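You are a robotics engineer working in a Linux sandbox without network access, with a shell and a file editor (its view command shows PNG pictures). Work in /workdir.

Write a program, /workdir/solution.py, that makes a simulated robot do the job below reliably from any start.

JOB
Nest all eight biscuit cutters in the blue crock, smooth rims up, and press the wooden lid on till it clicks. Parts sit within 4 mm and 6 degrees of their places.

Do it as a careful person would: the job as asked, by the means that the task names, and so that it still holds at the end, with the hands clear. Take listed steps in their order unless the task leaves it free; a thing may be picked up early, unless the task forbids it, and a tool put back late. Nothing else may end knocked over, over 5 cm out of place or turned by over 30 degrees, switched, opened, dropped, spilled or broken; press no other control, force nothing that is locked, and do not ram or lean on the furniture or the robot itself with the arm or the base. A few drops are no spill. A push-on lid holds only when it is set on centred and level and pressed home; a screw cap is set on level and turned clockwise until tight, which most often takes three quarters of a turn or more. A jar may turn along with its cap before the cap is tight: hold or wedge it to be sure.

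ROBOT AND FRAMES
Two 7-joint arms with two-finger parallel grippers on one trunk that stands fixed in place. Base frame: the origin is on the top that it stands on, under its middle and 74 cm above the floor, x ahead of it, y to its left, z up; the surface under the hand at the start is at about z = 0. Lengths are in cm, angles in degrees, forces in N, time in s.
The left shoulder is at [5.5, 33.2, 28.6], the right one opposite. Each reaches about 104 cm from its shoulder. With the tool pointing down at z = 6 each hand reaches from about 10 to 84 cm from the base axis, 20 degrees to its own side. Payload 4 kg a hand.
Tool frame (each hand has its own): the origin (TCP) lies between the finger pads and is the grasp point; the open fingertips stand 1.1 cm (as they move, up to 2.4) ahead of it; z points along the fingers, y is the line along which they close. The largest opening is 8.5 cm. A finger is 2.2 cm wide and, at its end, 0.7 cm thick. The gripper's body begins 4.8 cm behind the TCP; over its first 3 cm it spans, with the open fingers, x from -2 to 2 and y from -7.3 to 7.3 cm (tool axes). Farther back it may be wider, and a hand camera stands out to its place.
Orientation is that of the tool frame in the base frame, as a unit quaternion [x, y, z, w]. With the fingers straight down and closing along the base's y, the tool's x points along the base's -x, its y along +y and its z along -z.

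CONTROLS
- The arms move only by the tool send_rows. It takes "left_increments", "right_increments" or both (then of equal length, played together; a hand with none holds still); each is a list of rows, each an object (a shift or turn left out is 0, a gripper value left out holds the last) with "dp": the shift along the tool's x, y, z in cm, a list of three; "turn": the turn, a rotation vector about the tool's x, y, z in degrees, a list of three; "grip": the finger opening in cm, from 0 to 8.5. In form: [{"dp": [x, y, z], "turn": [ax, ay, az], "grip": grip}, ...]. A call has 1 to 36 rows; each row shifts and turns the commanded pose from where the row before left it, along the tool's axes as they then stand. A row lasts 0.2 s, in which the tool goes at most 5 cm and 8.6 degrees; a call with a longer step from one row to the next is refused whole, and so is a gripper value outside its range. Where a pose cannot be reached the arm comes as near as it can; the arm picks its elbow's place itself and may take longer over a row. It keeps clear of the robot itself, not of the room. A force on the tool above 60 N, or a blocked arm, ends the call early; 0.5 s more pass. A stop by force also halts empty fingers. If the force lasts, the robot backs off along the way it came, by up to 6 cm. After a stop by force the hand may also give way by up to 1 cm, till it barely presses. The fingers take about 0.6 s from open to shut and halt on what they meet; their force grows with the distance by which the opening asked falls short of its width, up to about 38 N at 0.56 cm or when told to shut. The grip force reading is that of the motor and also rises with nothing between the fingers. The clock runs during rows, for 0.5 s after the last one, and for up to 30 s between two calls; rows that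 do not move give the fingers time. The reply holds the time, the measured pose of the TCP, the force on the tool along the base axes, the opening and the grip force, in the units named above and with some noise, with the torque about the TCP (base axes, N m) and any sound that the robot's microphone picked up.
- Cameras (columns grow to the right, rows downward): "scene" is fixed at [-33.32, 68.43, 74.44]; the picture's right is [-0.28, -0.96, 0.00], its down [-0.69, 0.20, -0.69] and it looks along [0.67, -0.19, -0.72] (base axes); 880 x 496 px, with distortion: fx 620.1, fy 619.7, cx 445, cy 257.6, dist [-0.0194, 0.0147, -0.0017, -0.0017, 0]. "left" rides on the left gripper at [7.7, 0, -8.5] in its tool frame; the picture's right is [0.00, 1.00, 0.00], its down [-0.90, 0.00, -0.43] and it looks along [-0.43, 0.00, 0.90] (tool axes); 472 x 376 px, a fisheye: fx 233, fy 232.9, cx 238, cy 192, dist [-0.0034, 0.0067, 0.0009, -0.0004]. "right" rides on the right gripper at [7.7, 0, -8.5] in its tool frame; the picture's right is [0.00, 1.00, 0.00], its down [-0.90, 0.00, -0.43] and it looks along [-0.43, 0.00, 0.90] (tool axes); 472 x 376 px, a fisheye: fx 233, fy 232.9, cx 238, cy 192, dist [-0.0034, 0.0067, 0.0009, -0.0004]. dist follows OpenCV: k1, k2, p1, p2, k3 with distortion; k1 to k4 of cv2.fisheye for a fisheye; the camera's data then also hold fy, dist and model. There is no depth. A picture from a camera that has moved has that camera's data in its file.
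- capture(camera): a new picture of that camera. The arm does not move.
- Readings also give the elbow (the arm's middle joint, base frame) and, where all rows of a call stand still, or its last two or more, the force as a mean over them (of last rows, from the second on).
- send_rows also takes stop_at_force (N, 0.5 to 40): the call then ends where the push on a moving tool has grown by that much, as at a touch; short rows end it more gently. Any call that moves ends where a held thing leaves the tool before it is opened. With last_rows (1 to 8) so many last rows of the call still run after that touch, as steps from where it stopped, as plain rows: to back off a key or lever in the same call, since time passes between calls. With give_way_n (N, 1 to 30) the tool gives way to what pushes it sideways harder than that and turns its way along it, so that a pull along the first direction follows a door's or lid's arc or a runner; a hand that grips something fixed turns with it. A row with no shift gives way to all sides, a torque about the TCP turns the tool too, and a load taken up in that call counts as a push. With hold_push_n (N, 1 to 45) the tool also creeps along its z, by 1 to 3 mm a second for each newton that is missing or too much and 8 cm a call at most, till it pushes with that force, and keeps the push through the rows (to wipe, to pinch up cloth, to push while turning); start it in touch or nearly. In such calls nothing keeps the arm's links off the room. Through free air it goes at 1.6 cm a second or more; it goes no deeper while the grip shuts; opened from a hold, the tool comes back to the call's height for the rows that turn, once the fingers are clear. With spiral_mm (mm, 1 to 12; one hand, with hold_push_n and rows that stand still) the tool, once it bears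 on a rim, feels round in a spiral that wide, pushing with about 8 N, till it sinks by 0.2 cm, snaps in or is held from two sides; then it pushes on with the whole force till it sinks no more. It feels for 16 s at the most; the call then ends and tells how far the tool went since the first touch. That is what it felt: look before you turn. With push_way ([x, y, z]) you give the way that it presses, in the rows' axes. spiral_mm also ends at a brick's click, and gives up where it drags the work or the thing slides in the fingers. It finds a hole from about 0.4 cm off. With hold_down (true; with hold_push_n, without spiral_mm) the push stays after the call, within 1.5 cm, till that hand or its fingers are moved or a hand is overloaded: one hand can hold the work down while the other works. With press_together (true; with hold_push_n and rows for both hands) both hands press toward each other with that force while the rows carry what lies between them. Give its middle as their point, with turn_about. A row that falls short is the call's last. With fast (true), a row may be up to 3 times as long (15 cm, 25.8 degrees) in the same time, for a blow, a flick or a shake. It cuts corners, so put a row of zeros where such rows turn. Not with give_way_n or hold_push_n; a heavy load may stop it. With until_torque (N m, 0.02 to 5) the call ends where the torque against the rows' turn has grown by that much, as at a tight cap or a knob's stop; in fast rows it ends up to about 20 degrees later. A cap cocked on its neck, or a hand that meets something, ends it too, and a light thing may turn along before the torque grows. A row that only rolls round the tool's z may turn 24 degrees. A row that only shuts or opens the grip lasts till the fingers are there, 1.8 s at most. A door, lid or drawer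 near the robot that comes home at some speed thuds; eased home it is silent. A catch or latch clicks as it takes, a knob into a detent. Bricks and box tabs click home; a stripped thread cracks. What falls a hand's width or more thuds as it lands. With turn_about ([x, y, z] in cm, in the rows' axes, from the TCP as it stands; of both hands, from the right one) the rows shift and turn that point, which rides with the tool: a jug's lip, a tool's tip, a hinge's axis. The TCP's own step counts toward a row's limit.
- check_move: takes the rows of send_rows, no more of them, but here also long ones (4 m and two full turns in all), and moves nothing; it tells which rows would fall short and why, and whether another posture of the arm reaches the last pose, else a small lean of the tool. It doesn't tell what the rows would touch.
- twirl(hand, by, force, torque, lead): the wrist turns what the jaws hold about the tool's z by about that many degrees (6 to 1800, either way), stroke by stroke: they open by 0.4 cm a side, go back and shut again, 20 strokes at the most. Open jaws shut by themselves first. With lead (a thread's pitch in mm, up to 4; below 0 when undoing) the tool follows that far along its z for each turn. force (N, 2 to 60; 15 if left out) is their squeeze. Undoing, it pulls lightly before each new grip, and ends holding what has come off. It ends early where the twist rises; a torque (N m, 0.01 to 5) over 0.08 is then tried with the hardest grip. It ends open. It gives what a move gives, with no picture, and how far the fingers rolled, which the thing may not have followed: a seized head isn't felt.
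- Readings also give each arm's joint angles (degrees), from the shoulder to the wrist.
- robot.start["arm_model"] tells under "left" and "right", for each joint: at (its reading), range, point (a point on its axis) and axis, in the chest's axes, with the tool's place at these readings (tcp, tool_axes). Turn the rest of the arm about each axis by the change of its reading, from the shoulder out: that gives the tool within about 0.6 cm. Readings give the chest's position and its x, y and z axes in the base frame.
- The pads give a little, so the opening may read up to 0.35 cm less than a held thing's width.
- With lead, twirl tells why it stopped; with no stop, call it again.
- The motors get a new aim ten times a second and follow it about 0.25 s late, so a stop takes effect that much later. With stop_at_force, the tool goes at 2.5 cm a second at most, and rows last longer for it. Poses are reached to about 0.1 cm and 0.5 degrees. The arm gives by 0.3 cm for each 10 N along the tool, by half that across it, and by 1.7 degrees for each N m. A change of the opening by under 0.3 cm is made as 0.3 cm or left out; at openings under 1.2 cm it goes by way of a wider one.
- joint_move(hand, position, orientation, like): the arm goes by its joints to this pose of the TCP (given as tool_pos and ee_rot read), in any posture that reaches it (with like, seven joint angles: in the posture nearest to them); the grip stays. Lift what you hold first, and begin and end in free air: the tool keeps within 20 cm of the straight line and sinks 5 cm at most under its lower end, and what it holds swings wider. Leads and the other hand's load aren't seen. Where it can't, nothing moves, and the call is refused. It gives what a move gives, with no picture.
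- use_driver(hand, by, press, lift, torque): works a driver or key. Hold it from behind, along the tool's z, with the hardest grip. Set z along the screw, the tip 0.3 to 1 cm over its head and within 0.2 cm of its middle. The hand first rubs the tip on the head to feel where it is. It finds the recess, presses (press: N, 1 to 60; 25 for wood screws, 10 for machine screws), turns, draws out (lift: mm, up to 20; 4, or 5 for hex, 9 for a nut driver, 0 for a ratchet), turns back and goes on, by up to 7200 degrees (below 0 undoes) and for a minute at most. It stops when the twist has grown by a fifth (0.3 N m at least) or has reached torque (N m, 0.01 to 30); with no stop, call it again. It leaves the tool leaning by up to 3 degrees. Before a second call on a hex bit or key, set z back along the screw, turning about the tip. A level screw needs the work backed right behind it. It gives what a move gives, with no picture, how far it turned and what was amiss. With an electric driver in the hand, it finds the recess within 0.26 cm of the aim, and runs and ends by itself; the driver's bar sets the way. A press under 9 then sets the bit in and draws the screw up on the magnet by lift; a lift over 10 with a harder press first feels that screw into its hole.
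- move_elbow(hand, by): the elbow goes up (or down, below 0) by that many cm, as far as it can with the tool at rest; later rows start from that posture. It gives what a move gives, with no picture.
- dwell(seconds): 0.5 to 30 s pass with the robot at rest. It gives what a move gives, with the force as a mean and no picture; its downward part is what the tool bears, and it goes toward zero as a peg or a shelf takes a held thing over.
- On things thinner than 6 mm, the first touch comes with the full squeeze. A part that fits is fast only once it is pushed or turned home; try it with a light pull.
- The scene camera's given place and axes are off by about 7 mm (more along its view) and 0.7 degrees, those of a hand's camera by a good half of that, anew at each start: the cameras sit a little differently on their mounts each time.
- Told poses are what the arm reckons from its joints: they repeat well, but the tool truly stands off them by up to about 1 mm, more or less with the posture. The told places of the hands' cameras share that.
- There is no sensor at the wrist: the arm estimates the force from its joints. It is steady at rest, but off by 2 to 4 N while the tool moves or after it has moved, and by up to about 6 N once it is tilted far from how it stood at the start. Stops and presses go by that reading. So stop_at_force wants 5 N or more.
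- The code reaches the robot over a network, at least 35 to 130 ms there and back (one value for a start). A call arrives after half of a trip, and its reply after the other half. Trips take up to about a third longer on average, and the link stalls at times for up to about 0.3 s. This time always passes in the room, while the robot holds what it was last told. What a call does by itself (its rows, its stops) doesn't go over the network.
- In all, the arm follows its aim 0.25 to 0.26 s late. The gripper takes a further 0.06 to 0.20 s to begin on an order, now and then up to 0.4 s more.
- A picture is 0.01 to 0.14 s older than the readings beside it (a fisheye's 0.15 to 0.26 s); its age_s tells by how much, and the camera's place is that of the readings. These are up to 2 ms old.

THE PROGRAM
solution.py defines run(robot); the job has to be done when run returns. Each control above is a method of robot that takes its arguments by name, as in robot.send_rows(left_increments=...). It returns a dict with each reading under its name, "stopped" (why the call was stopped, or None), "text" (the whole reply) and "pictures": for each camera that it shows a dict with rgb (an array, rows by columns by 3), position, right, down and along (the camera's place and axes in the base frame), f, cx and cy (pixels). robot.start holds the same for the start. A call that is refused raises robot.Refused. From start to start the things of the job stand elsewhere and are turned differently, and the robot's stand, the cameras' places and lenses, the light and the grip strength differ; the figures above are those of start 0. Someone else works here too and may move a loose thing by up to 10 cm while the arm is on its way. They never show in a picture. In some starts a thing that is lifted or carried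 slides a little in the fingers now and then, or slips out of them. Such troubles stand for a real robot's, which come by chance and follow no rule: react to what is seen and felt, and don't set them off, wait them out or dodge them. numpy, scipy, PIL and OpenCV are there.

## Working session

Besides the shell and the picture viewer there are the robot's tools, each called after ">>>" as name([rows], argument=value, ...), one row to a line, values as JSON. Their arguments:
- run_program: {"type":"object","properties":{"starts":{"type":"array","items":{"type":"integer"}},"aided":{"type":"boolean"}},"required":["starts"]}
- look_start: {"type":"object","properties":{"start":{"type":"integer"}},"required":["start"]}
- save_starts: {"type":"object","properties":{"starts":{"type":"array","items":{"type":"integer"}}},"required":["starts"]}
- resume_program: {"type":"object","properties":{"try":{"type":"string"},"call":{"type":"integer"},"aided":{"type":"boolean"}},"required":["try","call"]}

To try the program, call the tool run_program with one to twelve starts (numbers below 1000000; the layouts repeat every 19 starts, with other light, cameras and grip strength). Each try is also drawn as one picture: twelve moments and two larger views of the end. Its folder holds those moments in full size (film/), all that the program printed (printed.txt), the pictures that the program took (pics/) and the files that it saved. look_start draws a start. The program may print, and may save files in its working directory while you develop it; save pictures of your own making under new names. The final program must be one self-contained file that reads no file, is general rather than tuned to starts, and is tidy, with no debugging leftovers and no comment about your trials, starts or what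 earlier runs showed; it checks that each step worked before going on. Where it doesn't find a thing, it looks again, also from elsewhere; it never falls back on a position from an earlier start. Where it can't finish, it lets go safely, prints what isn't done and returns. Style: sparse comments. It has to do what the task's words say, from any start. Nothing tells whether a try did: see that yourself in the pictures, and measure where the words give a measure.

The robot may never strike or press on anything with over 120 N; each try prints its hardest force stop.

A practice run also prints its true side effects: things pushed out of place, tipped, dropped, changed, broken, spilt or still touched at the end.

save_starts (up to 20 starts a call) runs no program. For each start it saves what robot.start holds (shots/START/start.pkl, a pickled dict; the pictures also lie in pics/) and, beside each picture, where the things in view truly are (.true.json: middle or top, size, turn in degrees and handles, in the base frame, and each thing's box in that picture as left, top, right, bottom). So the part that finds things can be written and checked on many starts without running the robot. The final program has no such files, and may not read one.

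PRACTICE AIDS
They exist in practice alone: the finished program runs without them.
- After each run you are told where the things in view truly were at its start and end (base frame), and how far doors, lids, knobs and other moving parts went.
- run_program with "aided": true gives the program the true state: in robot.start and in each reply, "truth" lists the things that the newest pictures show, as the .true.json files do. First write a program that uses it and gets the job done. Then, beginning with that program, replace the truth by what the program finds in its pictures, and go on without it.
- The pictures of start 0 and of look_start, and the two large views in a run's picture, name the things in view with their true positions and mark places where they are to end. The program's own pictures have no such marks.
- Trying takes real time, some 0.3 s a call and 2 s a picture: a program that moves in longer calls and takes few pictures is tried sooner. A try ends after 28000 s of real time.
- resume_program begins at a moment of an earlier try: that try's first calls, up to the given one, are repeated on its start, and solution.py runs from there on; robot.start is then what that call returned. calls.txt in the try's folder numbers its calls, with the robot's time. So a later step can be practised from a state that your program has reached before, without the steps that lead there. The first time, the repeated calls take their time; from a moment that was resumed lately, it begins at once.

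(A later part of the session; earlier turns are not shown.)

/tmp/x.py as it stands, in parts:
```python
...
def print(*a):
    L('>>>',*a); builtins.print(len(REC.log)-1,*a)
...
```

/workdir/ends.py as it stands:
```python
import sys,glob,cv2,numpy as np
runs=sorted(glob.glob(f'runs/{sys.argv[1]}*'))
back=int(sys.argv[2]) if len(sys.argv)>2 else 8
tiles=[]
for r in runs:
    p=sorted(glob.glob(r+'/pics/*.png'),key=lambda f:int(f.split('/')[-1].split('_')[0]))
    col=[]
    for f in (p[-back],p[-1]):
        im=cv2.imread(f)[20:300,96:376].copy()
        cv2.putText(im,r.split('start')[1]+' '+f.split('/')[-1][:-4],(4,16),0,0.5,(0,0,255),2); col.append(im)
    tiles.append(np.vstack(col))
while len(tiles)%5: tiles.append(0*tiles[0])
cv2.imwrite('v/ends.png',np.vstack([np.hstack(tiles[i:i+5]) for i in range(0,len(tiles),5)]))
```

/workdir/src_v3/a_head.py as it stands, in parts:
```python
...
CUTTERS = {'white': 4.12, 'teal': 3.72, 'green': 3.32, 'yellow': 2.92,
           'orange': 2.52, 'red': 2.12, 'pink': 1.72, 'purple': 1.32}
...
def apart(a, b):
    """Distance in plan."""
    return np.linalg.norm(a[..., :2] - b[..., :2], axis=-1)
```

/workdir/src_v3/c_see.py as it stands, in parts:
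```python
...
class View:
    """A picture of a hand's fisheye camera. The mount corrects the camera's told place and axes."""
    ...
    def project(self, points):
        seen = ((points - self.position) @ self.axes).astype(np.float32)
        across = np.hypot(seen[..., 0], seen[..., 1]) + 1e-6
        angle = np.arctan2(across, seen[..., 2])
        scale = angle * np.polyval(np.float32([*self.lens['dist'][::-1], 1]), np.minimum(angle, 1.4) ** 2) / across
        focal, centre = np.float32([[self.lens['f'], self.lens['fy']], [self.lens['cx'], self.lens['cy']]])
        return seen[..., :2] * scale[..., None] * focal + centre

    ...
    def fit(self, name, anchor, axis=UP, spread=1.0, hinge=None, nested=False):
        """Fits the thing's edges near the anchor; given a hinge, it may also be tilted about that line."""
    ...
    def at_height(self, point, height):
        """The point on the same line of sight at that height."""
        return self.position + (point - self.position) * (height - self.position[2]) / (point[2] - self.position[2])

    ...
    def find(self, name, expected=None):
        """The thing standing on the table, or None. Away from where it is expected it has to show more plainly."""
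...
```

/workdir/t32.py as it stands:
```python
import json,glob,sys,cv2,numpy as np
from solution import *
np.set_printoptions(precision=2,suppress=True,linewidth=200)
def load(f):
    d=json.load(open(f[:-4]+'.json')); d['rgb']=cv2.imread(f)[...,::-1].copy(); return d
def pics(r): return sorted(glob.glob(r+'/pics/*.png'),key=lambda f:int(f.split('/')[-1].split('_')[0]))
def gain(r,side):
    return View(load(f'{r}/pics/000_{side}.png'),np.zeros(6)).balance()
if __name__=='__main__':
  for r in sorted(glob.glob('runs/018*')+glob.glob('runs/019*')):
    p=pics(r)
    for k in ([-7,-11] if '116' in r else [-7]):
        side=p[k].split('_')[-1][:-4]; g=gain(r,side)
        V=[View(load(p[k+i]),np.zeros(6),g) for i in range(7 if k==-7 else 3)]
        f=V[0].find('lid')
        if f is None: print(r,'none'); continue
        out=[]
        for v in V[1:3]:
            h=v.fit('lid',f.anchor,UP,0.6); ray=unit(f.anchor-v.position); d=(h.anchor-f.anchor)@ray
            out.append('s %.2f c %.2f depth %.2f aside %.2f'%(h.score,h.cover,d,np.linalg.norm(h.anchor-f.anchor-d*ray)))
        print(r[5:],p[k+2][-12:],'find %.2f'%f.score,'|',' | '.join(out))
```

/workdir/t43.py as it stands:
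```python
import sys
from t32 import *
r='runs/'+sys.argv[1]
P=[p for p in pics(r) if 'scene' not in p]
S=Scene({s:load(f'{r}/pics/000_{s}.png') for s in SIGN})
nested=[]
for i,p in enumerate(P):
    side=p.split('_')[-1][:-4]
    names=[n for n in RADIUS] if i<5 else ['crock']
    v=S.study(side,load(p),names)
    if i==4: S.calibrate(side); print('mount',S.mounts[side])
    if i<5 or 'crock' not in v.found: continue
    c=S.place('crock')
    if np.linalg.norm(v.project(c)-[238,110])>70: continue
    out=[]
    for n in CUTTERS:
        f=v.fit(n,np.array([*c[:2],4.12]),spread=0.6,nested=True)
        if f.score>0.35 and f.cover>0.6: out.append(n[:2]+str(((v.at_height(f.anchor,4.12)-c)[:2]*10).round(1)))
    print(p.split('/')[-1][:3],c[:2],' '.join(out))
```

>>> run_program(starts=[300,301,302,303,304,305,306,307,308,309])

```text
start 300: the program ran to its end; ended at 410 s after 286 calls; force stops 0; side effects: none; picture: runs/027_start300/film.png
truly, at the start (base frame, cm): stoneware crock middle [10.0, 64.4, 2.2], turned -28.0 degrees; white biscuit cutter middle [51.7, 57.4, 1.6], turned 108.0 degrees; teal biscuit cutter middle [37.2, 54.4, 1.6], turned 29.0 degrees; green biscuit cutter middle [54.3, 43.2, 1.6], turned 22.0 degrees; yellow biscuit cutter middle [22.6, 62.4, 1.6], turned -159.0 degrees; orange biscuit cutter middle [20.4, 39.0, 1.6], turned 32.0 degrees; red biscuit cutter middle [31.9, 30.8, 1.6], turned 68.0 degrees; pink biscuit cutter middle [40.8, 64.2, 1.6], turned -72.0 degrees; purple biscuit cutter middle [33.5, 41.2, 1.6], turned 152.0 degrees; wooden lid middle [53.7, 29.8, 1.8], turned 101.0 degrees; gingerbread door gable middle [42.4, 11.2, 5.2], turned -90.0 degrees; gingerbread side wall middle [38.6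, 11.2, 3.6], turned -90.0 degrees; gingerbread side wall middle [34.8, 11.2, 3.6], turned -90.0 degrees; gingerbread back gable middle [46.2, 11.2, 5.2], turned -90.0 degrees; wall biscuit holder middle [40.5, 11.2, 0.9], turned -90.0 degrees; slate platter middle [37.0, -11.0, 1.2], turned -90.0 degrees
truly, at the end (base frame, cm): stoneware crock middle [10.0, 64.3, 2.2], turned -28.0 degrees; wooden lid middle [10.0, 64.3, 5.4], turned 101.0 degrees; orange lollipop middle [34.8, -30.2, 3.4], turned -90.0 degrees; gingerbread roof panel middle [27.0, -33.2, 1.1], turned 0.0 degrees; garden biscuit holder middle [40.5, -33.2, 1.2], turned -90.0 degrees; striped candy stick middle [24.0, -11.0, 1.2], turned 0.0 degrees; slate platter middle [37.0, -11.0, 1.2], turned -90.0 degrees; stick rest middle [24.0, -11.0, 0.6], turned -90.0 degrees
All eight cutters are nested and the lid has clicked home.

start 301: the program ran to its end; ended at 401 s after 284 calls; force stops 0; side effects: none; picture: runs/027_start301/film.png
truly, at the start (base frame, cm): stoneware crock middle [33.6, 16.8, 2.2], turned -92.0 degrees; white biscuit cutter middle [48.8, 21.9, 1.6], turned 4.0 degrees; teal biscuit cutter middle [16.6, 29.8, 1.6], turned 173.0 degrees; green biscuit cutter middle [28.9, 2.9, 1.6], turned 103.0 degrees; yellow biscuit cutter middle [34.0, 37.5, 1.6], turned 108.0 degrees; orange biscuit cutter middle [33.5, 28.6, 1.6], turned -159.0 degrees; red biscuit cutter middle [17.4, 10.7, 1.6], turned 60.0 degrees; pink biscuit cutter middle [42.2, 7.1, 1.6], turned -163.0 degrees; purple biscuit cutter middle [22.6, -4.8, 1.6], turned 176.0 degrees; wooden lid middle [54.7, -1.0, 1.8], turned -55.0 degrees; gingerbread door gable middle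 [42.4, -18.8, 5.2], turned -90.0 degrees; gingerbread side wall middle [38.6, -18.8, 3.6], turned -90.0 degrees; gingerbread side wall middle [34.8, -18.8, 3.6], turned -90.0 degrees; gingerbread back gable middle [46.2, -18.8, 5.2], turned -90.0 degrees; wall biscuit holder middle [40.5, -18.8, 0.9], turned -90.0 degrees; gingerbread roof panel middle [27.0, -18.8, 1.1], turned 0.0 degrees
truly, at the end (base frame, cm): stoneware crock middle [33.6, 16.8, 2.2], turned -92.0 degrees; white biscuit cutter middle [33.5, 16.8, 2.6], turned 4.0 degrees; teal biscuit cutter middle [33.6, 16.7, 2.6], turned 173.0 degrees; green biscuit cutter middle [33.6, 16.8, 2.6], turned 104.0 degrees; yellow biscuit cutter middle [33.6, 16.8, 2.6], turned 78.0 degrees; orange biscuit cutter middle [33.7, 16.9, 2.6], turned -160.0 degrees; red biscuit cutter middle [33.6, 16.7, 2.6], turned 58.0 degrees; pink biscuit cutter middle [33.6, 16.8, 2.6], turned -163.0 degrees; purple biscuit cutter middle [33.6, 16.8, 2.6], turned 178.0 degrees; wooden lid middle [33.6, 16.8, 5.4], turned -55.0 degrees; gingerbread side wall middle [34.8, -18.8, 3.6], turned -90.0 degrees; gingerbread side wall middle [38.6, -18.8, 3.6], turned -90.0 degrees; gingerbread door gable middle [42.4, -18.8, 5.2], turned -90.0 degrees; wall biscuit holder middle [40.5, -18.8, 0.9], turned -90.0 degrees; gingerbread roof panel middle [27.0, -18.8, 1.1], turned 0.0 degrees; gingerbread back gable middle [46.2, -18.8, 5.2], turned -90.0 degrees
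All eight cutters are nested and the lid has clicked home.

start 302: the program ran to its end; ended at 500 s after 345 calls; force stops 0; side effects: none; picture: runs/027_start302/film.png
truly, at the start (base frame, cm): stoneware crock middle [37.7, 20.2, 2.2], turned -110.0 degrees; white biscuit cutter middle [58.4, 30.9, 1.6], turned 145.0 degrees; teal biscuit cutter middle [31.9, 36.8, 1.6], turned 122.0 degrees; green biscuit cutter middle [25.0, 14.7, 1.6], turned -9.0 degrees; yellow biscuit cutter middle [16.1, 23.8, 1.6], turned -70.0 degrees; orange biscuit cutter middle [25.7, 25.6, 1.6], turned 64.0 degrees; red biscuit cutter middle [30.5, -1.2, 1.6], turned -3.0 degrees; pink biscuit cutter middle [25.0, 7.0, 1.6], turned -15.0 degrees; purple biscuit cutter middle [16.1, 3.7, 1.6], turned 12.0 degrees; wooden lid middle [54.9, 4.7, 1.8], turned -102.0 degrees; gingerbread door gable middle [42.4, -18.8, 5.2], turned -90.0 degrees; gingerbread side wall middle [38.6, -18.8, 3.6], turned -90.0 degrees; gingerbread side wall middle [34.8, -18.8, 3.6], turned -90.0 degrees; gingerbread back gable middle [46.2, -18.8, 5.2], turned -90.0 degrees; wall biscuit holder middle [40.5, -18.8, 0.9], turned -90.0 degrees; gingerbread roof panel middle [27.0, -18.8, 1.1], turned 0.0 degrees
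truly, at the end (base frame, cm): stoneware crock middle [37.8, 20.2, 2.2], turned -110.0 degrees; white biscuit cutter middle [37.8, 20.2, 2.6], turned 142.0 degrees; teal biscuit cutter middle [37.9, 20.2, 2.6], turned 121.0 degrees; green biscuit cutter middle [37.8, 20.2, 2.6], turned -10.0 degrees; yellow biscuit cutter middle [37.8, 20.2, 2.6], turned -68.0 degrees; orange biscuit cutter middle [37.7, 20.2, 2.6], turned 63.0 degrees; red biscuit cutter middle [37.8, 20.3, 2.6], turned -5.0 degrees; pink biscuit cutter middle [37.8, 20.2, 2.6], turned -16.0 degrees; purple biscuit cutter middle [37.8, 20.2, 2.6], turned 51.0 degrees; wooden lid middle [37.8, 20.2, 5.4], turned -102.0 degrees; gingerbread door gable middle [42.4, -18.8, 5.2], turned -90.0 degrees; gingerbread side wall middle [38.6, -18.8, 3.6], turned -90.0 degrees; gingerbread side wall middle [34.8, -18.8, 3.6], turned -90.0 degrees; gingerbread back gable middle [46.2, -18.8, 5.2], turned -90.0 degrees; wall biscuit holder middle [40.5, -18.8, 0.9], turned -90.0 degrees; gingerbread roof panel middle [27.0, -18.8, 1.1], turned 0.0 degrees
Trying again: purple slipped out of the fingers
All eight cutters are nested and the lid has clicked home.

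start 303: the program ran to its end; ended at 363 s after 275 calls; force stops 0; side effects: none; picture: runs/027_start303/film.png
truly, at the start (base frame, cm): stoneware crock middle [37.6, 39.5, 2.2], turned -180.0 degrees; white biscuit cutter middle [56.5, 47.4, 1.6], turned 111.0 degrees; teal biscuit cutter middle [33.1, 57.4, 1.6], turned -15.0 degrees; green biscuit cutter middle [31.7, 27.0, 1.6], turned -102.0 degrees; yellow biscuit cutter middle [15.2, 56.6, 1.6], turned 50.0 degrees; orange biscuit cutter middle [27.0, 44.0, 1.6], turned 171.0 degrees; red biscuit cutter middle [43.3, 57.9, 1.6], turned -140.0 degrees; pink biscuit cutter middle [20.9, 30.5, 1.6], turned 137.0 degrees; purple biscuit cutter middle [48.0, 42.2, 1.6], turned -107.0 degrees; wooden lid middle [53.5, 30.8, 1.8], turned 122.0 degrees; gingerbread door gable middle [42.4, 11.2, 5.2], turned -90.0 degrees; gingerbread side wall middle [38.6, 11.2, 3.6], turned -90.0 degrees; gingerbread side wall middle [34.8, 11.2, 3.6], turned -90.0 degrees; gingerbread back gable middle [46.2, 11.2, 5.2], turned -90.0 degrees; wall biscuit holder middle [40.5, 11.2, 0.9], turned -90.0 degrees; slate platter middle [37.0, -11.0, 1.2], turned -90.0 degrees
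truly, at the end (base frame, cm): stoneware crock middle [37.6, 39.3, 2.2], turned -179.0 degrees; wooden lid middle [37.6, 39.3, 5.4], turned 122.0 degrees; gingerbread side wall middle [34.8, 11.2, 3.6], turned -90.0 degrees; gingerbread side wall middle [38.6, 11.2, 3.6], turned -90.0 degrees; gingerbread door gable middle [42.4, 11.2, 5.2], turned -90.0 degrees; gingerbread roof panel middle [27.0, 11.2, 1.1], turned 0.0 degrees; wall biscuit holder middle [40.5, 11.2, 0.9], turned -90.0 degrees; gingerbread back gable middle [46.2, 11.2, 5.2], turned -90.0 degrees; orange lollipop middle [34.8, -30.2, 3.4], turned -90.0 degrees; gingerbread roof panel middle [27.0, -33.2, 1.1], turned 0.0 degrees; garden biscuit holder middle [40.5, -33.2, 1.2], turned -90.0 degrees; striped candy stick middle [24.0, -11.0, 1.2], turned 0.0 degrees; slate platter middle [37.0, -11.0, 1.2], turned -90.0 degrees; stick rest middle [24.0, -11.0, 0.6], turned -90.0 degrees
All eight cutters are nested and the lid has clicked home.

start 304: the program ran to its end; ended at 369 s after 276 calls; force stops 0; side effects: none; picture: runs/027_start304/film.png
truly, at the start (base frame, cm): stoneware crock middle [35.1, 54.3, 2.2], turned 81.0 degrees; white biscuit cutter middle [49.0, 60.1, 1.6], turned 137.0 degrees; teal biscuit cutter middle [31.7, 70.2, 1.6], turned 90.0 degrees; green biscuit cutter middle [7.3, 42.8, 1.6], turned -176.0 degrees; yellow biscuit cutter middle [22.4, 64.0, 1.6], turned 107.0 degrees; orange biscuit cutter middle [22.2, 40.5, 1.6], turned 141.0 degrees; red biscuit cutter middle [7.1, 67.2, 1.6], turned 140.0 degrees; pink biscuit cutter middle [49.8, 39.9, 1.6], turned -14.0 degrees; purple biscuit cutter middle [25.3, 32.9, 1.6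], turned -165.0 degrees; wooden lid middle [39.2, 33.3, 1.8], turned 161.0 degrees; gingerbread door gable middle [37.4, 16.2, 5.2], turned -90.0 degrees; gingerbread back gable middle [41.2, 16.2, 5.2], turned -90.0 degrees; gingerbread side wall middle [33.6, 16.2, 3.6], turned -90.0 degrees; gingerbread side wall middle [29.8, 16.2, 3.6], turned -90.0 degrees; slate platter middle [32.0, -6.0, 1.2], turned -90.0 degrees; gingerbread leaflet middle [58.4, -6.0, 13.3], turned -90.0 degrees
truly, at the end (base frame, cm): stoneware crock middle [35.1, 54.3, 2.2], turned 81.0 degrees; wooden lid middle [35.1, 54.3, 5.4], turned 161.0 degrees; orange lollipop middle [29.8, -25.2, 3.4], turned -90.0 degrees; garden biscuit holder middle [35.5, -28.2, 1.2], turned -90.0 degrees; gingerbread roof panel middle [22.0, -28.2, 1.1], turned 0.0 degrees; gingerbread side wall middle [29.8, 16.2, 3.6], turned -90.0 degrees; gingerbread side wall middle [33.6, 16.2, 3.6], turned -90.0 degrees; gingerbread door gable middle [37.4, 16.2, 5.2], turned -90.0 degrees; gingerbread back gable middle [41.2, 16.2, 5.2], turned -90.0 degrees; wall biscuit holder middle [35.5, 16.2, 0.9], turned -90.0 degrees; gingerbread roof panel middle [22.0, 16.2, 1.1], turned 0.0 degrees; slate platter middle [32.0, -6.0, 1.2], turned -90.0 degrees; striped candy stick middle [19.0, -6.0, 1.2], turned 0.0 degrees; stick rest middle [19.0, -6.0, 0.6], turned -90.0 degrees; gingerbread leaflet middle [58.4, -6.0, 13.3], turned -90.0 degrees
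All eight cutters are nested and the lid has clicked home.

start 305: the program ran to its end; ended at 405 s after 283 calls; force stops 0; side effects: none; picture: runs/027_start305/film.png
truly, at the start (base frame, cm): stoneware crock middle [34.9, 25.6, 2.2], turned -66.0 degrees; white biscuit cutter middle [57.2, 28.3, 1.6], turned -158.0 degrees; teal biscuit cutter middle [39.0, 42.4, 1.6], turned -170.0 degrees; green biscuit cutter middle [37.1, 10.3, 1.6], turned 175.0 degrees; yellow biscuit cutter middle [25.5, 38.5, 1.6], turned -15.0 degrees; orange biscuit cutter middle [18.0, 19.7, 1.6], turned -124.0 degrees; red biscuit cutter middle [41.4, 1.4, 1.6], turned -28.0 degrees; pink biscuit cutter middle [18.3, 33.7, 1.6], turned 78.0 degrees; purple biscuit cutter middle [30.8, 2.7, 1.6], turned 64.0 degrees; wooden lid middle [50.5, 12.4, 1.8], turned 171.0 degrees; gingerbread door gable middle [42.4, -13.8, 5.2], turned -90.0 degrees; gingerbread side wall middle [38.6, -13.8, 3.6], turned -90.0 degrees; gingerbread side wall middle [34.8, -13.8, 3.6], turned -90.0 degrees; gingerbread back gable middle [46.2, -13.8, 5.2], turned -90.0 degrees; wall biscuit holder middle [40.5, -13.8, 0.9], turned -90.0 degrees; gingerbread roof panel middle [27.0, -13.8, 1.1], turned 0.0 degrees
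truly, at the end (base frame, cm): stoneware crock middle [34.9, 25.7, 2.2], turned -66.0 degrees; white biscuit cutter middle [34.9, 25.6, 2.6], turned -173.0 degrees; teal biscuit cutter middle [34.9, 25.6, 2.6], turned -146.0 degrees; green biscuit cutter middle [35.0, 25.7, 2.6], turned 175.0 degrees; yellow biscuit cutter middle [34.9, 25.6, 2.6], turned -14.0 degrees; orange biscuit cutter middle [35.0, 25.7, 2.6], turned -124.0 degrees; red biscuit cutter middle [34.9, 25.7, 2.6], turned -27.0 degrees; pink biscuit cutter middle [34.9, 25.7, 2.6], turned 75.0 degrees; purple biscuit cutter middle [34.9, 25.7, 2.6], turned 62.0 degrees; wooden lid middle [34.9, 25.7, 5.4], turned 171.0 degrees; gingerbread door gable middle [42.4, -13.8, 5.2], turned -90.0 degrees; gingerbread side wall middle [38.6, -13.8, 3.6], turned -90.0 degrees; gingerbread back gable middle [46.2, -13.8, 5.2], turned -90.0 degrees; gingerbread side wall middle [34.8, -13.8, 3.6], turned -90.0 degrees; wall biscuit holder middle [40.5, -13.8, 0.9], turned -90.0 degrees; gingerbread roof panel middle [27.0, -13.8, 1.1], turned 0.0 degrees
All eight cutters are nested and the lid has clicked home.

start 306: the program ran to its end; ended at 528 s after 370 calls; force stops 0; side effects: none; picture: runs/027_start306/film.png
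truly, at the start (base frame, cm): stoneware crock middle [43.7, 26.5, 2.2], turned 11.0 degrees; white biscuit cutter middle [57.9, 38.2, 1.6], turned -71.0 degrees; teal biscuit cutter middle [45.5, 41.1, 1.6], turned -158.0 degrees; green biscuit cutter middle [35.6, 12.6, 1.6], turned 129.0 degrees; yellow biscuit cutter middle [42.7, 51.5, 1.6], turned 103.0 degrees; orange biscuit cutter middle [25.9, 18.4, 1.6], turned 25.0 degrees; red biscuit cutter middle [19.3, 49.4, 1.6], turned -163.0 degrees; pink biscuit cutter middle [16.6, 34.7, 1.6], turned -36.0 degrees; purple biscuit cutter middle [34.2, 24.1, 1.6], turned 78.0 degrees; wooden lid middle [60.1, 21.0, 1.8], turned 180.0 degrees; gingerbread door gable middle [42.4, -8.8, 5.2], turned -90.0 degrees; gingerbread side wall middle [38.6, -8.8, 3.6], turned -90.0 degrees; gingerbread side wall middle [34.8, -8.8, 3.6], turned -90.0 degrees; gingerbread back gable middle [46.2, -8.8, 5.2], turned -90.0 degrees; wall biscuit holder middle [40.5, -8.8, 0.9], turned -90.0 degrees; gingerbread roof panel middle [27.0, -8.8, 1.1], turned 0.0 degrees
truly, at the end (base frame, cm): stoneware crock middle [43.7, 26.5, 2.2], turned 11.0 degrees; wooden lid middle [43.7, 26.5, 5.4], turned 180.0 degrees; gingerbread door gable middle [42.4, -8.8, 5.2], turned -90.0 degrees; gingerbread side wall middle [38.6, -8.8, 3.6], turned -90.0 degrees; gingerbread side wall middle [34.8, -8.8, 3.6], turned -90.0 degrees; striped candy stick middle [24.0, -31.0, 1.2], turned 0.0 degrees; gingerbread back gable middle [46.2, -8.8, 5.2], turned -90.0 degrees; slate platter middle [37.0, -31.0, 1.2], turned -90.0 degrees; wall biscuit holder middle [40.5, -8.8, 0.9], turned -90.0 degrees; stick rest middle [24.0, -31.0, 0.6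], turned -90.0 degrees; gingerbread roof panel middle [27.0, -8.8, 1.1], turned 0.0 degrees; orange lollipop middle [34.8, -50.2, 3.4], turned -90.0 degrees; gingerbread leaflet middle [63.4, -31.0, 13.3], turned -90.0 degrees
Trying again: the fingers missed orange
Trying again: pink has slid too far in the fingers
All eight cutters are nested and the lid has clicked home.

start 307: the program ran to its end; ended at 396 s after 276 calls; force stops 0; side effects: none; picture: runs/027_start307/film.png
truly, at the start (base frame, cm): stoneware crock middle [35.1, 13.3, 2.2], turned -98.0 degrees; white biscuit cutter middle [58.8, 21.0, 1.6], turned 72.0 degrees; teal biscuit cutter middle [45.4, 28.3, 1.6], turned -99.0 degrees; green biscuit cutter middle [23.1, 3.5, 1.6], turned 173.0 degrees; yellow biscuit cutter middle [21.1, 22.6, 1.6], turned -123.0 degrees; orange biscuit cutter middle [31.0, -5.9, 1.6], turned 40.0 degrees; red biscuit cutter middle [21.6, 11.7, 1.6], turned 55.0 degrees; pink biscuit cutter middle [31.3, 39.9, 1.6], turned 100.0 degrees; purple biscuit cutter middle [42.2, -0.2, 1.6], turned -164.0 degrees; wooden lid middle [58.5, 3.2, 1.8], turned 45.0 degrees; gingerbread door gable middle [42.4, -18.8, 5.2], turned -90.0 degrees; gingerbread side wall middle [38.6, -18.8, 3.6], turned -90.0 degrees; gingerbread side wall middle [34.8, -18.8, 3.6], turned -90.0 degrees; gingerbread back gable middle [46.2, -18.8, 5.2], turned -90.0 degrees; wall biscuit holder middle [40.5, -18.8, 0.9], turned -90.0 degrees; gingerbread roof panel middle [27.0, -18.8, 1.1], turned 0.0 degrees
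truly, at the end (base frame, cm): stoneware crock middle [35.1, 13.3, 2.2], turned -98.0 degrees; white biscuit cutter middle [35.0, 13.3, 2.6], turned 74.0 degrees; teal biscuit cutter middle [35.1, 13.3, 2.6], turned -100.0 degrees; green biscuit cutter middle [35.1, 13.3, 2.6], turned 173.0 degrees; yellow biscuit cutter middle [35.1, 13.3, 2.6], turned -122.0 degrees; orange biscuit cutter middle [35.1, 13.3, 2.6], turned 38.0 degrees; red biscuit cutter middle [35.0, 13.2, 2.6], turned 57.0 degrees; pink biscuit cutter middle [35.0, 13.3, 2.6], turned 104.0 degrees; purple biscuit cutter middle [35.1, 13.3, 2.6], turned -166.0 degrees; wooden lid middle [35.1, 13.3, 5.4], turned 45.0 degrees; gingerbread side wall middle [34.8, -18.8, 3.6], turned -90.0 degrees; gingerbread side wall middle [38.6, -18.8, 3.6], turned -90.0 degrees; gingerbread door gable middle [42.4, -18.8, 5.2], turned -90.0 degrees; gingerbread back gable middle [46.2, -18.8, 5.2], turned -90.0 degrees; wall biscuit holder middle [40.5, -18.8, 0.9], turned -90.0 degrees; gingerbread roof panel middle [27.0, -18.8, 1.1], turned 0.0 degrees
All eight cutters are nested and the lid has clicked home.

start 308: the program ran to its end; ended at 389 s after 282 calls; force stops 0; side effects: none; picture: runs/027_start308/film.png
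truly, at the start (base frame, cm): stoneware crock middle [36.2, 13.0, 2.2], turned -104.0 degrees; white biscuit cutter middle [49.3, 34.7, 1.6], turned -135.0 degrees; teal biscuit cutter middle [32.7, 29.3, 1.6], turned 35.0 degrees; green biscuit cutter middle [33.5, -0.9, 1.6], turned 130.0 degrees; yellow biscuit cutter middle [37.3, 40.3, 1.6], turned 166.0 degrees; orange biscuit cutter middle [19.5, 6.4, 1.6], turned -138.0 degrees; red biscuit cutter middle [43.2, 1.1, 1.6], turned -55.0 degrees; pink biscuit cutter middle [22.0, 26.9, 1.6], turned 52.0 degrees; purple biscuit cutter middle [14.4, 14.8, 1.6], turned 5.0 degrees; wooden lid middle [60.6, 3.3, 1.8], turned -139.0 degrees; gingerbread door gable middle [42.4, -18.8, 5.2], turned -90.0 degrees; gingerbread side wall middle [38.6, -18.8, 3.6], turned -90.0 degrees; gingerbread side wall middle [34.8, -18.8, 3.6], turned -90.0 degrees; gingerbread back gable middle [46.2, -18.8, 5.2], turned -90.0 degrees; wall biscuit holder middle [40.5, -18.8, 0.9], turned -90.0 degrees; gingerbread roof panel middle [27.0, -18.8, 1.1], turned 0.0 degrees
truly, at the end (base frame, cm): stoneware crock middle [36.2, 13.0, 2.2], turned -104.0 degrees; white biscuit cutter middle [36.1, 12.9, 2.6], turned -90.0 degrees; teal biscuit cutter middle [36.1, 12.9, 2.6], turned 36.0 degrees; green biscuit cutter middle [36.1, 12.9, 2.6], turned 131.0 degrees; yellow biscuit cutter middle [36.1, 12.9, 2.6], turned -178.0 degrees; orange biscuit cutter middle [36.2, 12.9, 2.6], turned -136.0 degrees; red biscuit cutter middle [36.2, 12.9, 2.6], turned -53.0 degrees; pink biscuit cutter middle [36.2, 13.0, 2.6], turned 50.0 degrees; purple biscuit cutter middle [36.3, 13.0, 2.6], turned 7.0 degrees; wooden lid middle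 [36.2, 13.0, 5.4], turned -139.0 degrees; gingerbread side wall middle [34.8, -18.8, 3.6], turned -90.0 degrees; gingerbread side wall middle [38.6, -18.8, 3.6], turned -90.0 degrees; gingerbread door gable middle [42.4, -18.8, 5.2], turned -90.0 degrees; gingerbread back gable middle [46.2, -18.8, 5.2], turned -90.0 degrees; wall biscuit holder middle [40.5, -18.8, 0.9], turned -90.0 degrees; gingerbread roof panel middle [27.0, -18.8, 1.1], turned 0.0 degrees
All eight cutters are nested and the lid has clicked home.

start 309: the program ran to its end; ended at 437 s after 312 calls; force stops 0; side effects: none; picture: runs/027_start309/film.png
truly, at the start (base frame, cm): stoneware crock middle [36.2, 20.3, 2.2], turned -98.0 degrees; white biscuit cutter middle [50.0, 14.1, 1.6], turned 99.0 degrees; teal biscuit cutter middle [19.6, 40.4, 1.6], turned 143.0 degrees; green biscuit cutter middle [25.1, 19.7, 1.6], turned -1.0 degrees; yellow biscuit cutter middle [47.8, 28.0, 1.6], turned 91.0 degrees; orange biscuit cutter middle [31.9, 5.3, 1.6], turned 30.0 degrees; red biscuit cutter middle [26.1, -4.7, 1.6], turned 36.0 degrees; pink biscuit cutter middle [32.7, 32.4, 1.6], turned -27.0 degrees; purple biscuit cutter middle [19.0, 31.8, 1.6], turned -33.0 degrees; wooden lid middle [47.5, -1.5, 1.8], turned 20.0 degrees; gingerbread door gable middle [42.4, -18.8, 5.2], turned -90.0 degrees; gingerbread side wall middle [38.6, -18.8, 3.6], turned -90.0 degrees; gingerbread side wall middle [34.8, -18.8, 3.6], turned -90.0 degrees; gingerbread back gable middle [46.2, -18.8, 5.2], turned -90.0 degrees; wall biscuit holder middle [40.5, -18.8, 0.9], turned -90.0 degrees; gingerbread roof panel middle [27.0, -18.8, 1.1], turned 0.0 degrees
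truly, at the end (base frame, cm): stoneware crock middle [36.2, 20.4, 2.2], turned -98.0 degrees; white biscuit cutter middle [36.2, 20.4, 2.6], turned 100.0 degrees; teal biscuit cutter middle [36.2, 20.4, 2.6], turned 143.0 degrees; green biscuit cutter middle [36.2, 20.5, 2.6], turned -2.0 degrees; yellow biscuit cutter middle [36.2, 20.4, 2.6], turned 92.0 degrees; orange biscuit cutter middle [36.2, 20.4, 2.6], turned 30.0 degrees; red biscuit cutter middle [36.2, 20.4, 2.6], turned 38.0 degrees; pink biscuit cutter middle [36.2, 20.4, 2.6], turned -28.0 degrees; purple biscuit cutter middle [36.2, 20.3, 2.6], turned -16.0 degrees; wooden lid middle [36.2, 20.4, 5.4], turned 20.0 degrees; gingerbread door gable middle [42.4, -18.8, 5.2], turned -90.0 degrees; gingerbread back gable middle [46.2, -18.8, 5.2], turned -90.0 degrees; gingerbread side wall middle [38.6, -18.8, 3.6], turned -90.0 degrees; gingerbread side wall middle [34.8, -18.8, 3.6], turned -90.0 degrees; wall biscuit holder middle [40.5, -18.8, 0.9], turned -90.0 degrees; gingerbread roof panel middle [27.0, -18.8, 1.1], turned 0.0 degrees
Trying again: purple has slid too far in the fingers
All eight cutters are nested and the lid has clicked home.
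```

```bash
cd /workdir && cat > t47.py <<'E'
import sys
from t32 import *
for r in sorted(glob.glob('runs/'+sys.argv[1]+'*')):
    P=[p for p in pics(r) if 'scene' not in p]
    best=None
    for p in P[::-1][4:24]:
        side=p.split('_')[-1][:-4]
        v=View(load(p),np.zeros(6),gain(r,side)); c=v.find('crock')
        if c is None or np.linalg.norm(v.project(c.anchor)-[238,110])>70: continue
        c=c.anchor; out=[]
        for n in CUTTERS:
            f=v.fit(n,np.array([*c[:2],4.12]),spread=0.6,nested=True)
            if f.score>0.35 and f.cover>0.6 and -1.2<f.anchor[2]-4.12<1.2: out.append(apart(v.at_height(f.anchor,4.12),c)*10)
        if len(out)==8: best=p,np.array(out); break
    print(r[5:],best and (best[0].split('/')[-1],best[1].round(1),'max %.1f mm'%best[1].max()))
E
python3 t47.py 027; python3 ends.py 027
```

```text
027_start300 ('290_left.png', array([0.8, 1. , 1.6, 0.9, 1.2, 2.3, 0.5, 0.8]), 'max 2.3 mm')
027_start301 None
027_start302 ('356_right.png', array([0.1, 1.1, 0.7, 0.2, 0.4, 0.9, 0.3, 0.3]), 'max 1.1 mm')
027_start303 ('278_left.png', array([1.1, 1.1, 1.4, 2.3, 2.7, 2.3, 1.1, 1.5]), 'max 2.7 mm')
027_start304 ('279_left.png', array([2.1, 3.4, 3.3, 1.7, 2.2, 2.8, 2.2, 0.9]), 'max 3.4 mm')
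027_start305 ('289_right.png', array([0.6, 1.1, 0.5, 0.8, 0.3, 0.1, 0.1, 0.1]), 'max 1.1 mm')
027_start306 ('379_right.png', array([0.5, 0.5, 0.4, 0.4, 0.5, 1.2, 0.4, 0.5]), 'max 1.2 mm')
027_start307 ('281_right.png', array([0.9, 0.5, 0.9, 0.6, 0.7, 0.7, 1.5, 0.3]), 'max 1.5 mm')
027_start308 ('287_right.png', array([0.4, 1.2, 0.8, 0.7, 0.3, 0.5, 0.6, 1.7]), 'max 1.7 mm')
027_start309 ('320_right.png', array([0.3, 0.6, 1.4, 1.4, 0.7, 0.9, 0.6, 1. ]), 'max 1.4 mm')
```

View /workdir/v/ends.png

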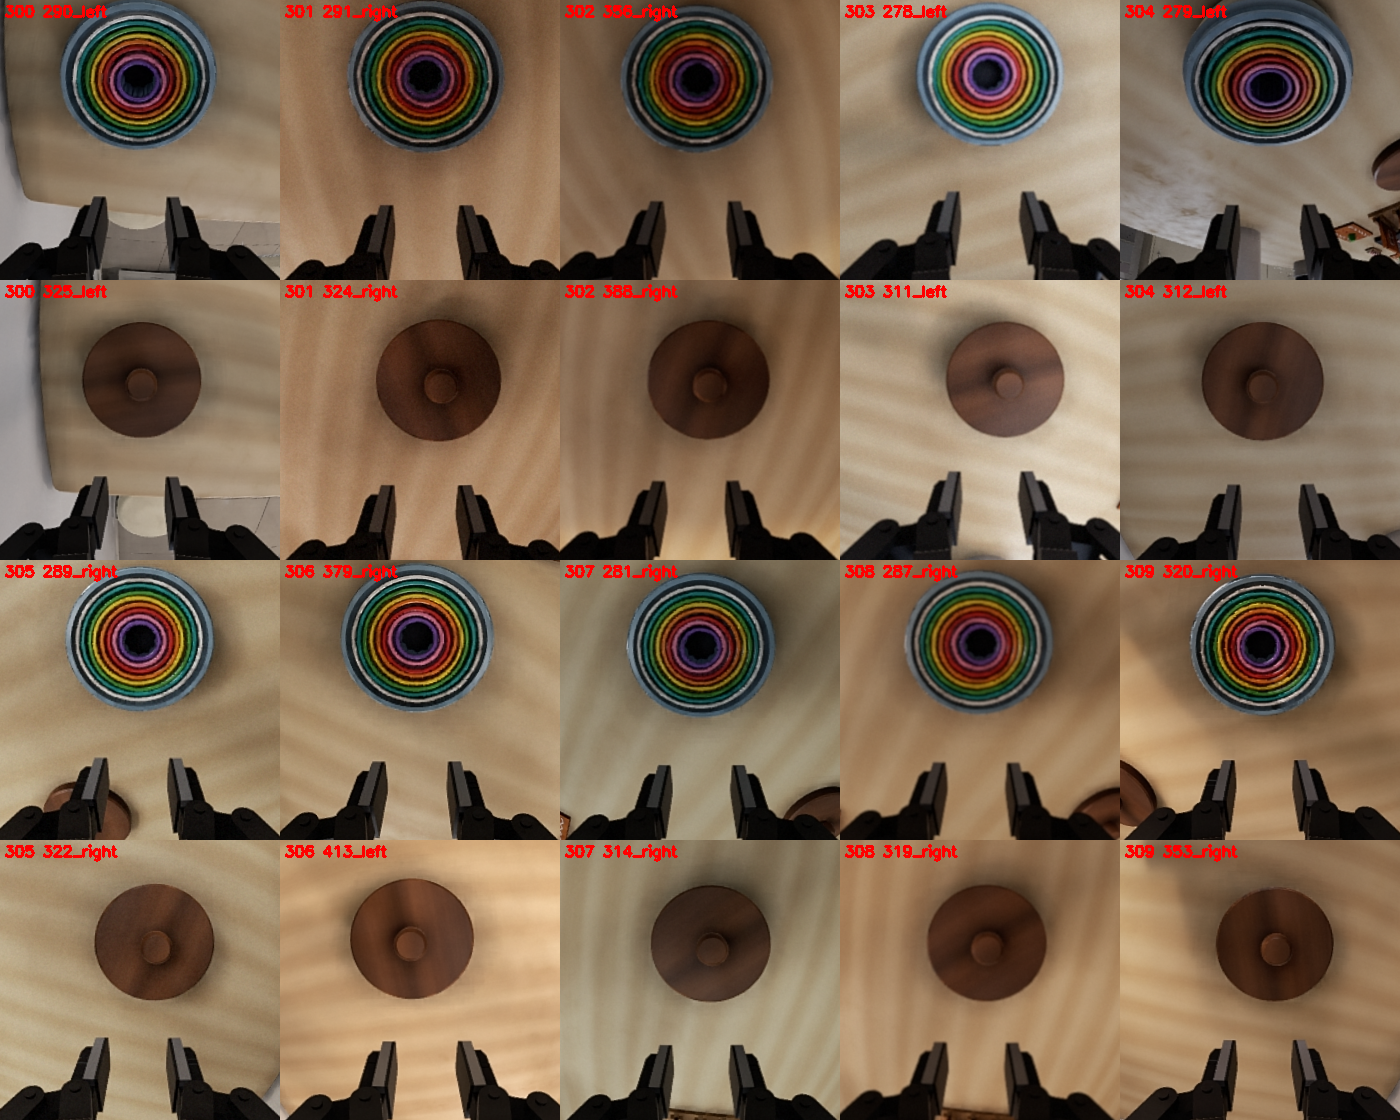

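```bash
cd /workdir && for s in 303 304; do python3 t43.py 027_start$s | tail -2; done; cmp solution.py final_027.py && echo same
```

```text
278 [37.6  39.63] wh[-1.2 -0. ] te[-0.2  1.1] gr[0.  1.5] ye[1.  2.2] or[1.4 2.4] re[1.5 1.8] pi[1.1 0.4] pu[0.6 1.4]
296 [37.71 39.72] wh[-2.2 -0.9] te[-1.3  0.1] gr[-0.7  0.4] ye[0.  1.2] or[0.4 1.5] re[0.6 0.8] pi[ 0.1 -0.6] pu[-0.3  0.4]
279 [35.07 54.42] wh[-1.4 -1.3] te[-1.2 -2.8] gr[-0.5 -2.1] ye[-0.4 -1.5] or[-0.6 -2. ] re[-0.  -2.6] pi[-0.1 -2.1] pu[ 0.4 -0.7]
297 [35.07 54.22] wh[-0.8  1.4] te[-0.3 -0.3] gr[-0.2 -0.6] ye[0.2 0.7] or[0.2 1. ] re[ 0.7 -0.2] pi[0.4 0.4] pu[0.8 1.3]
same
```

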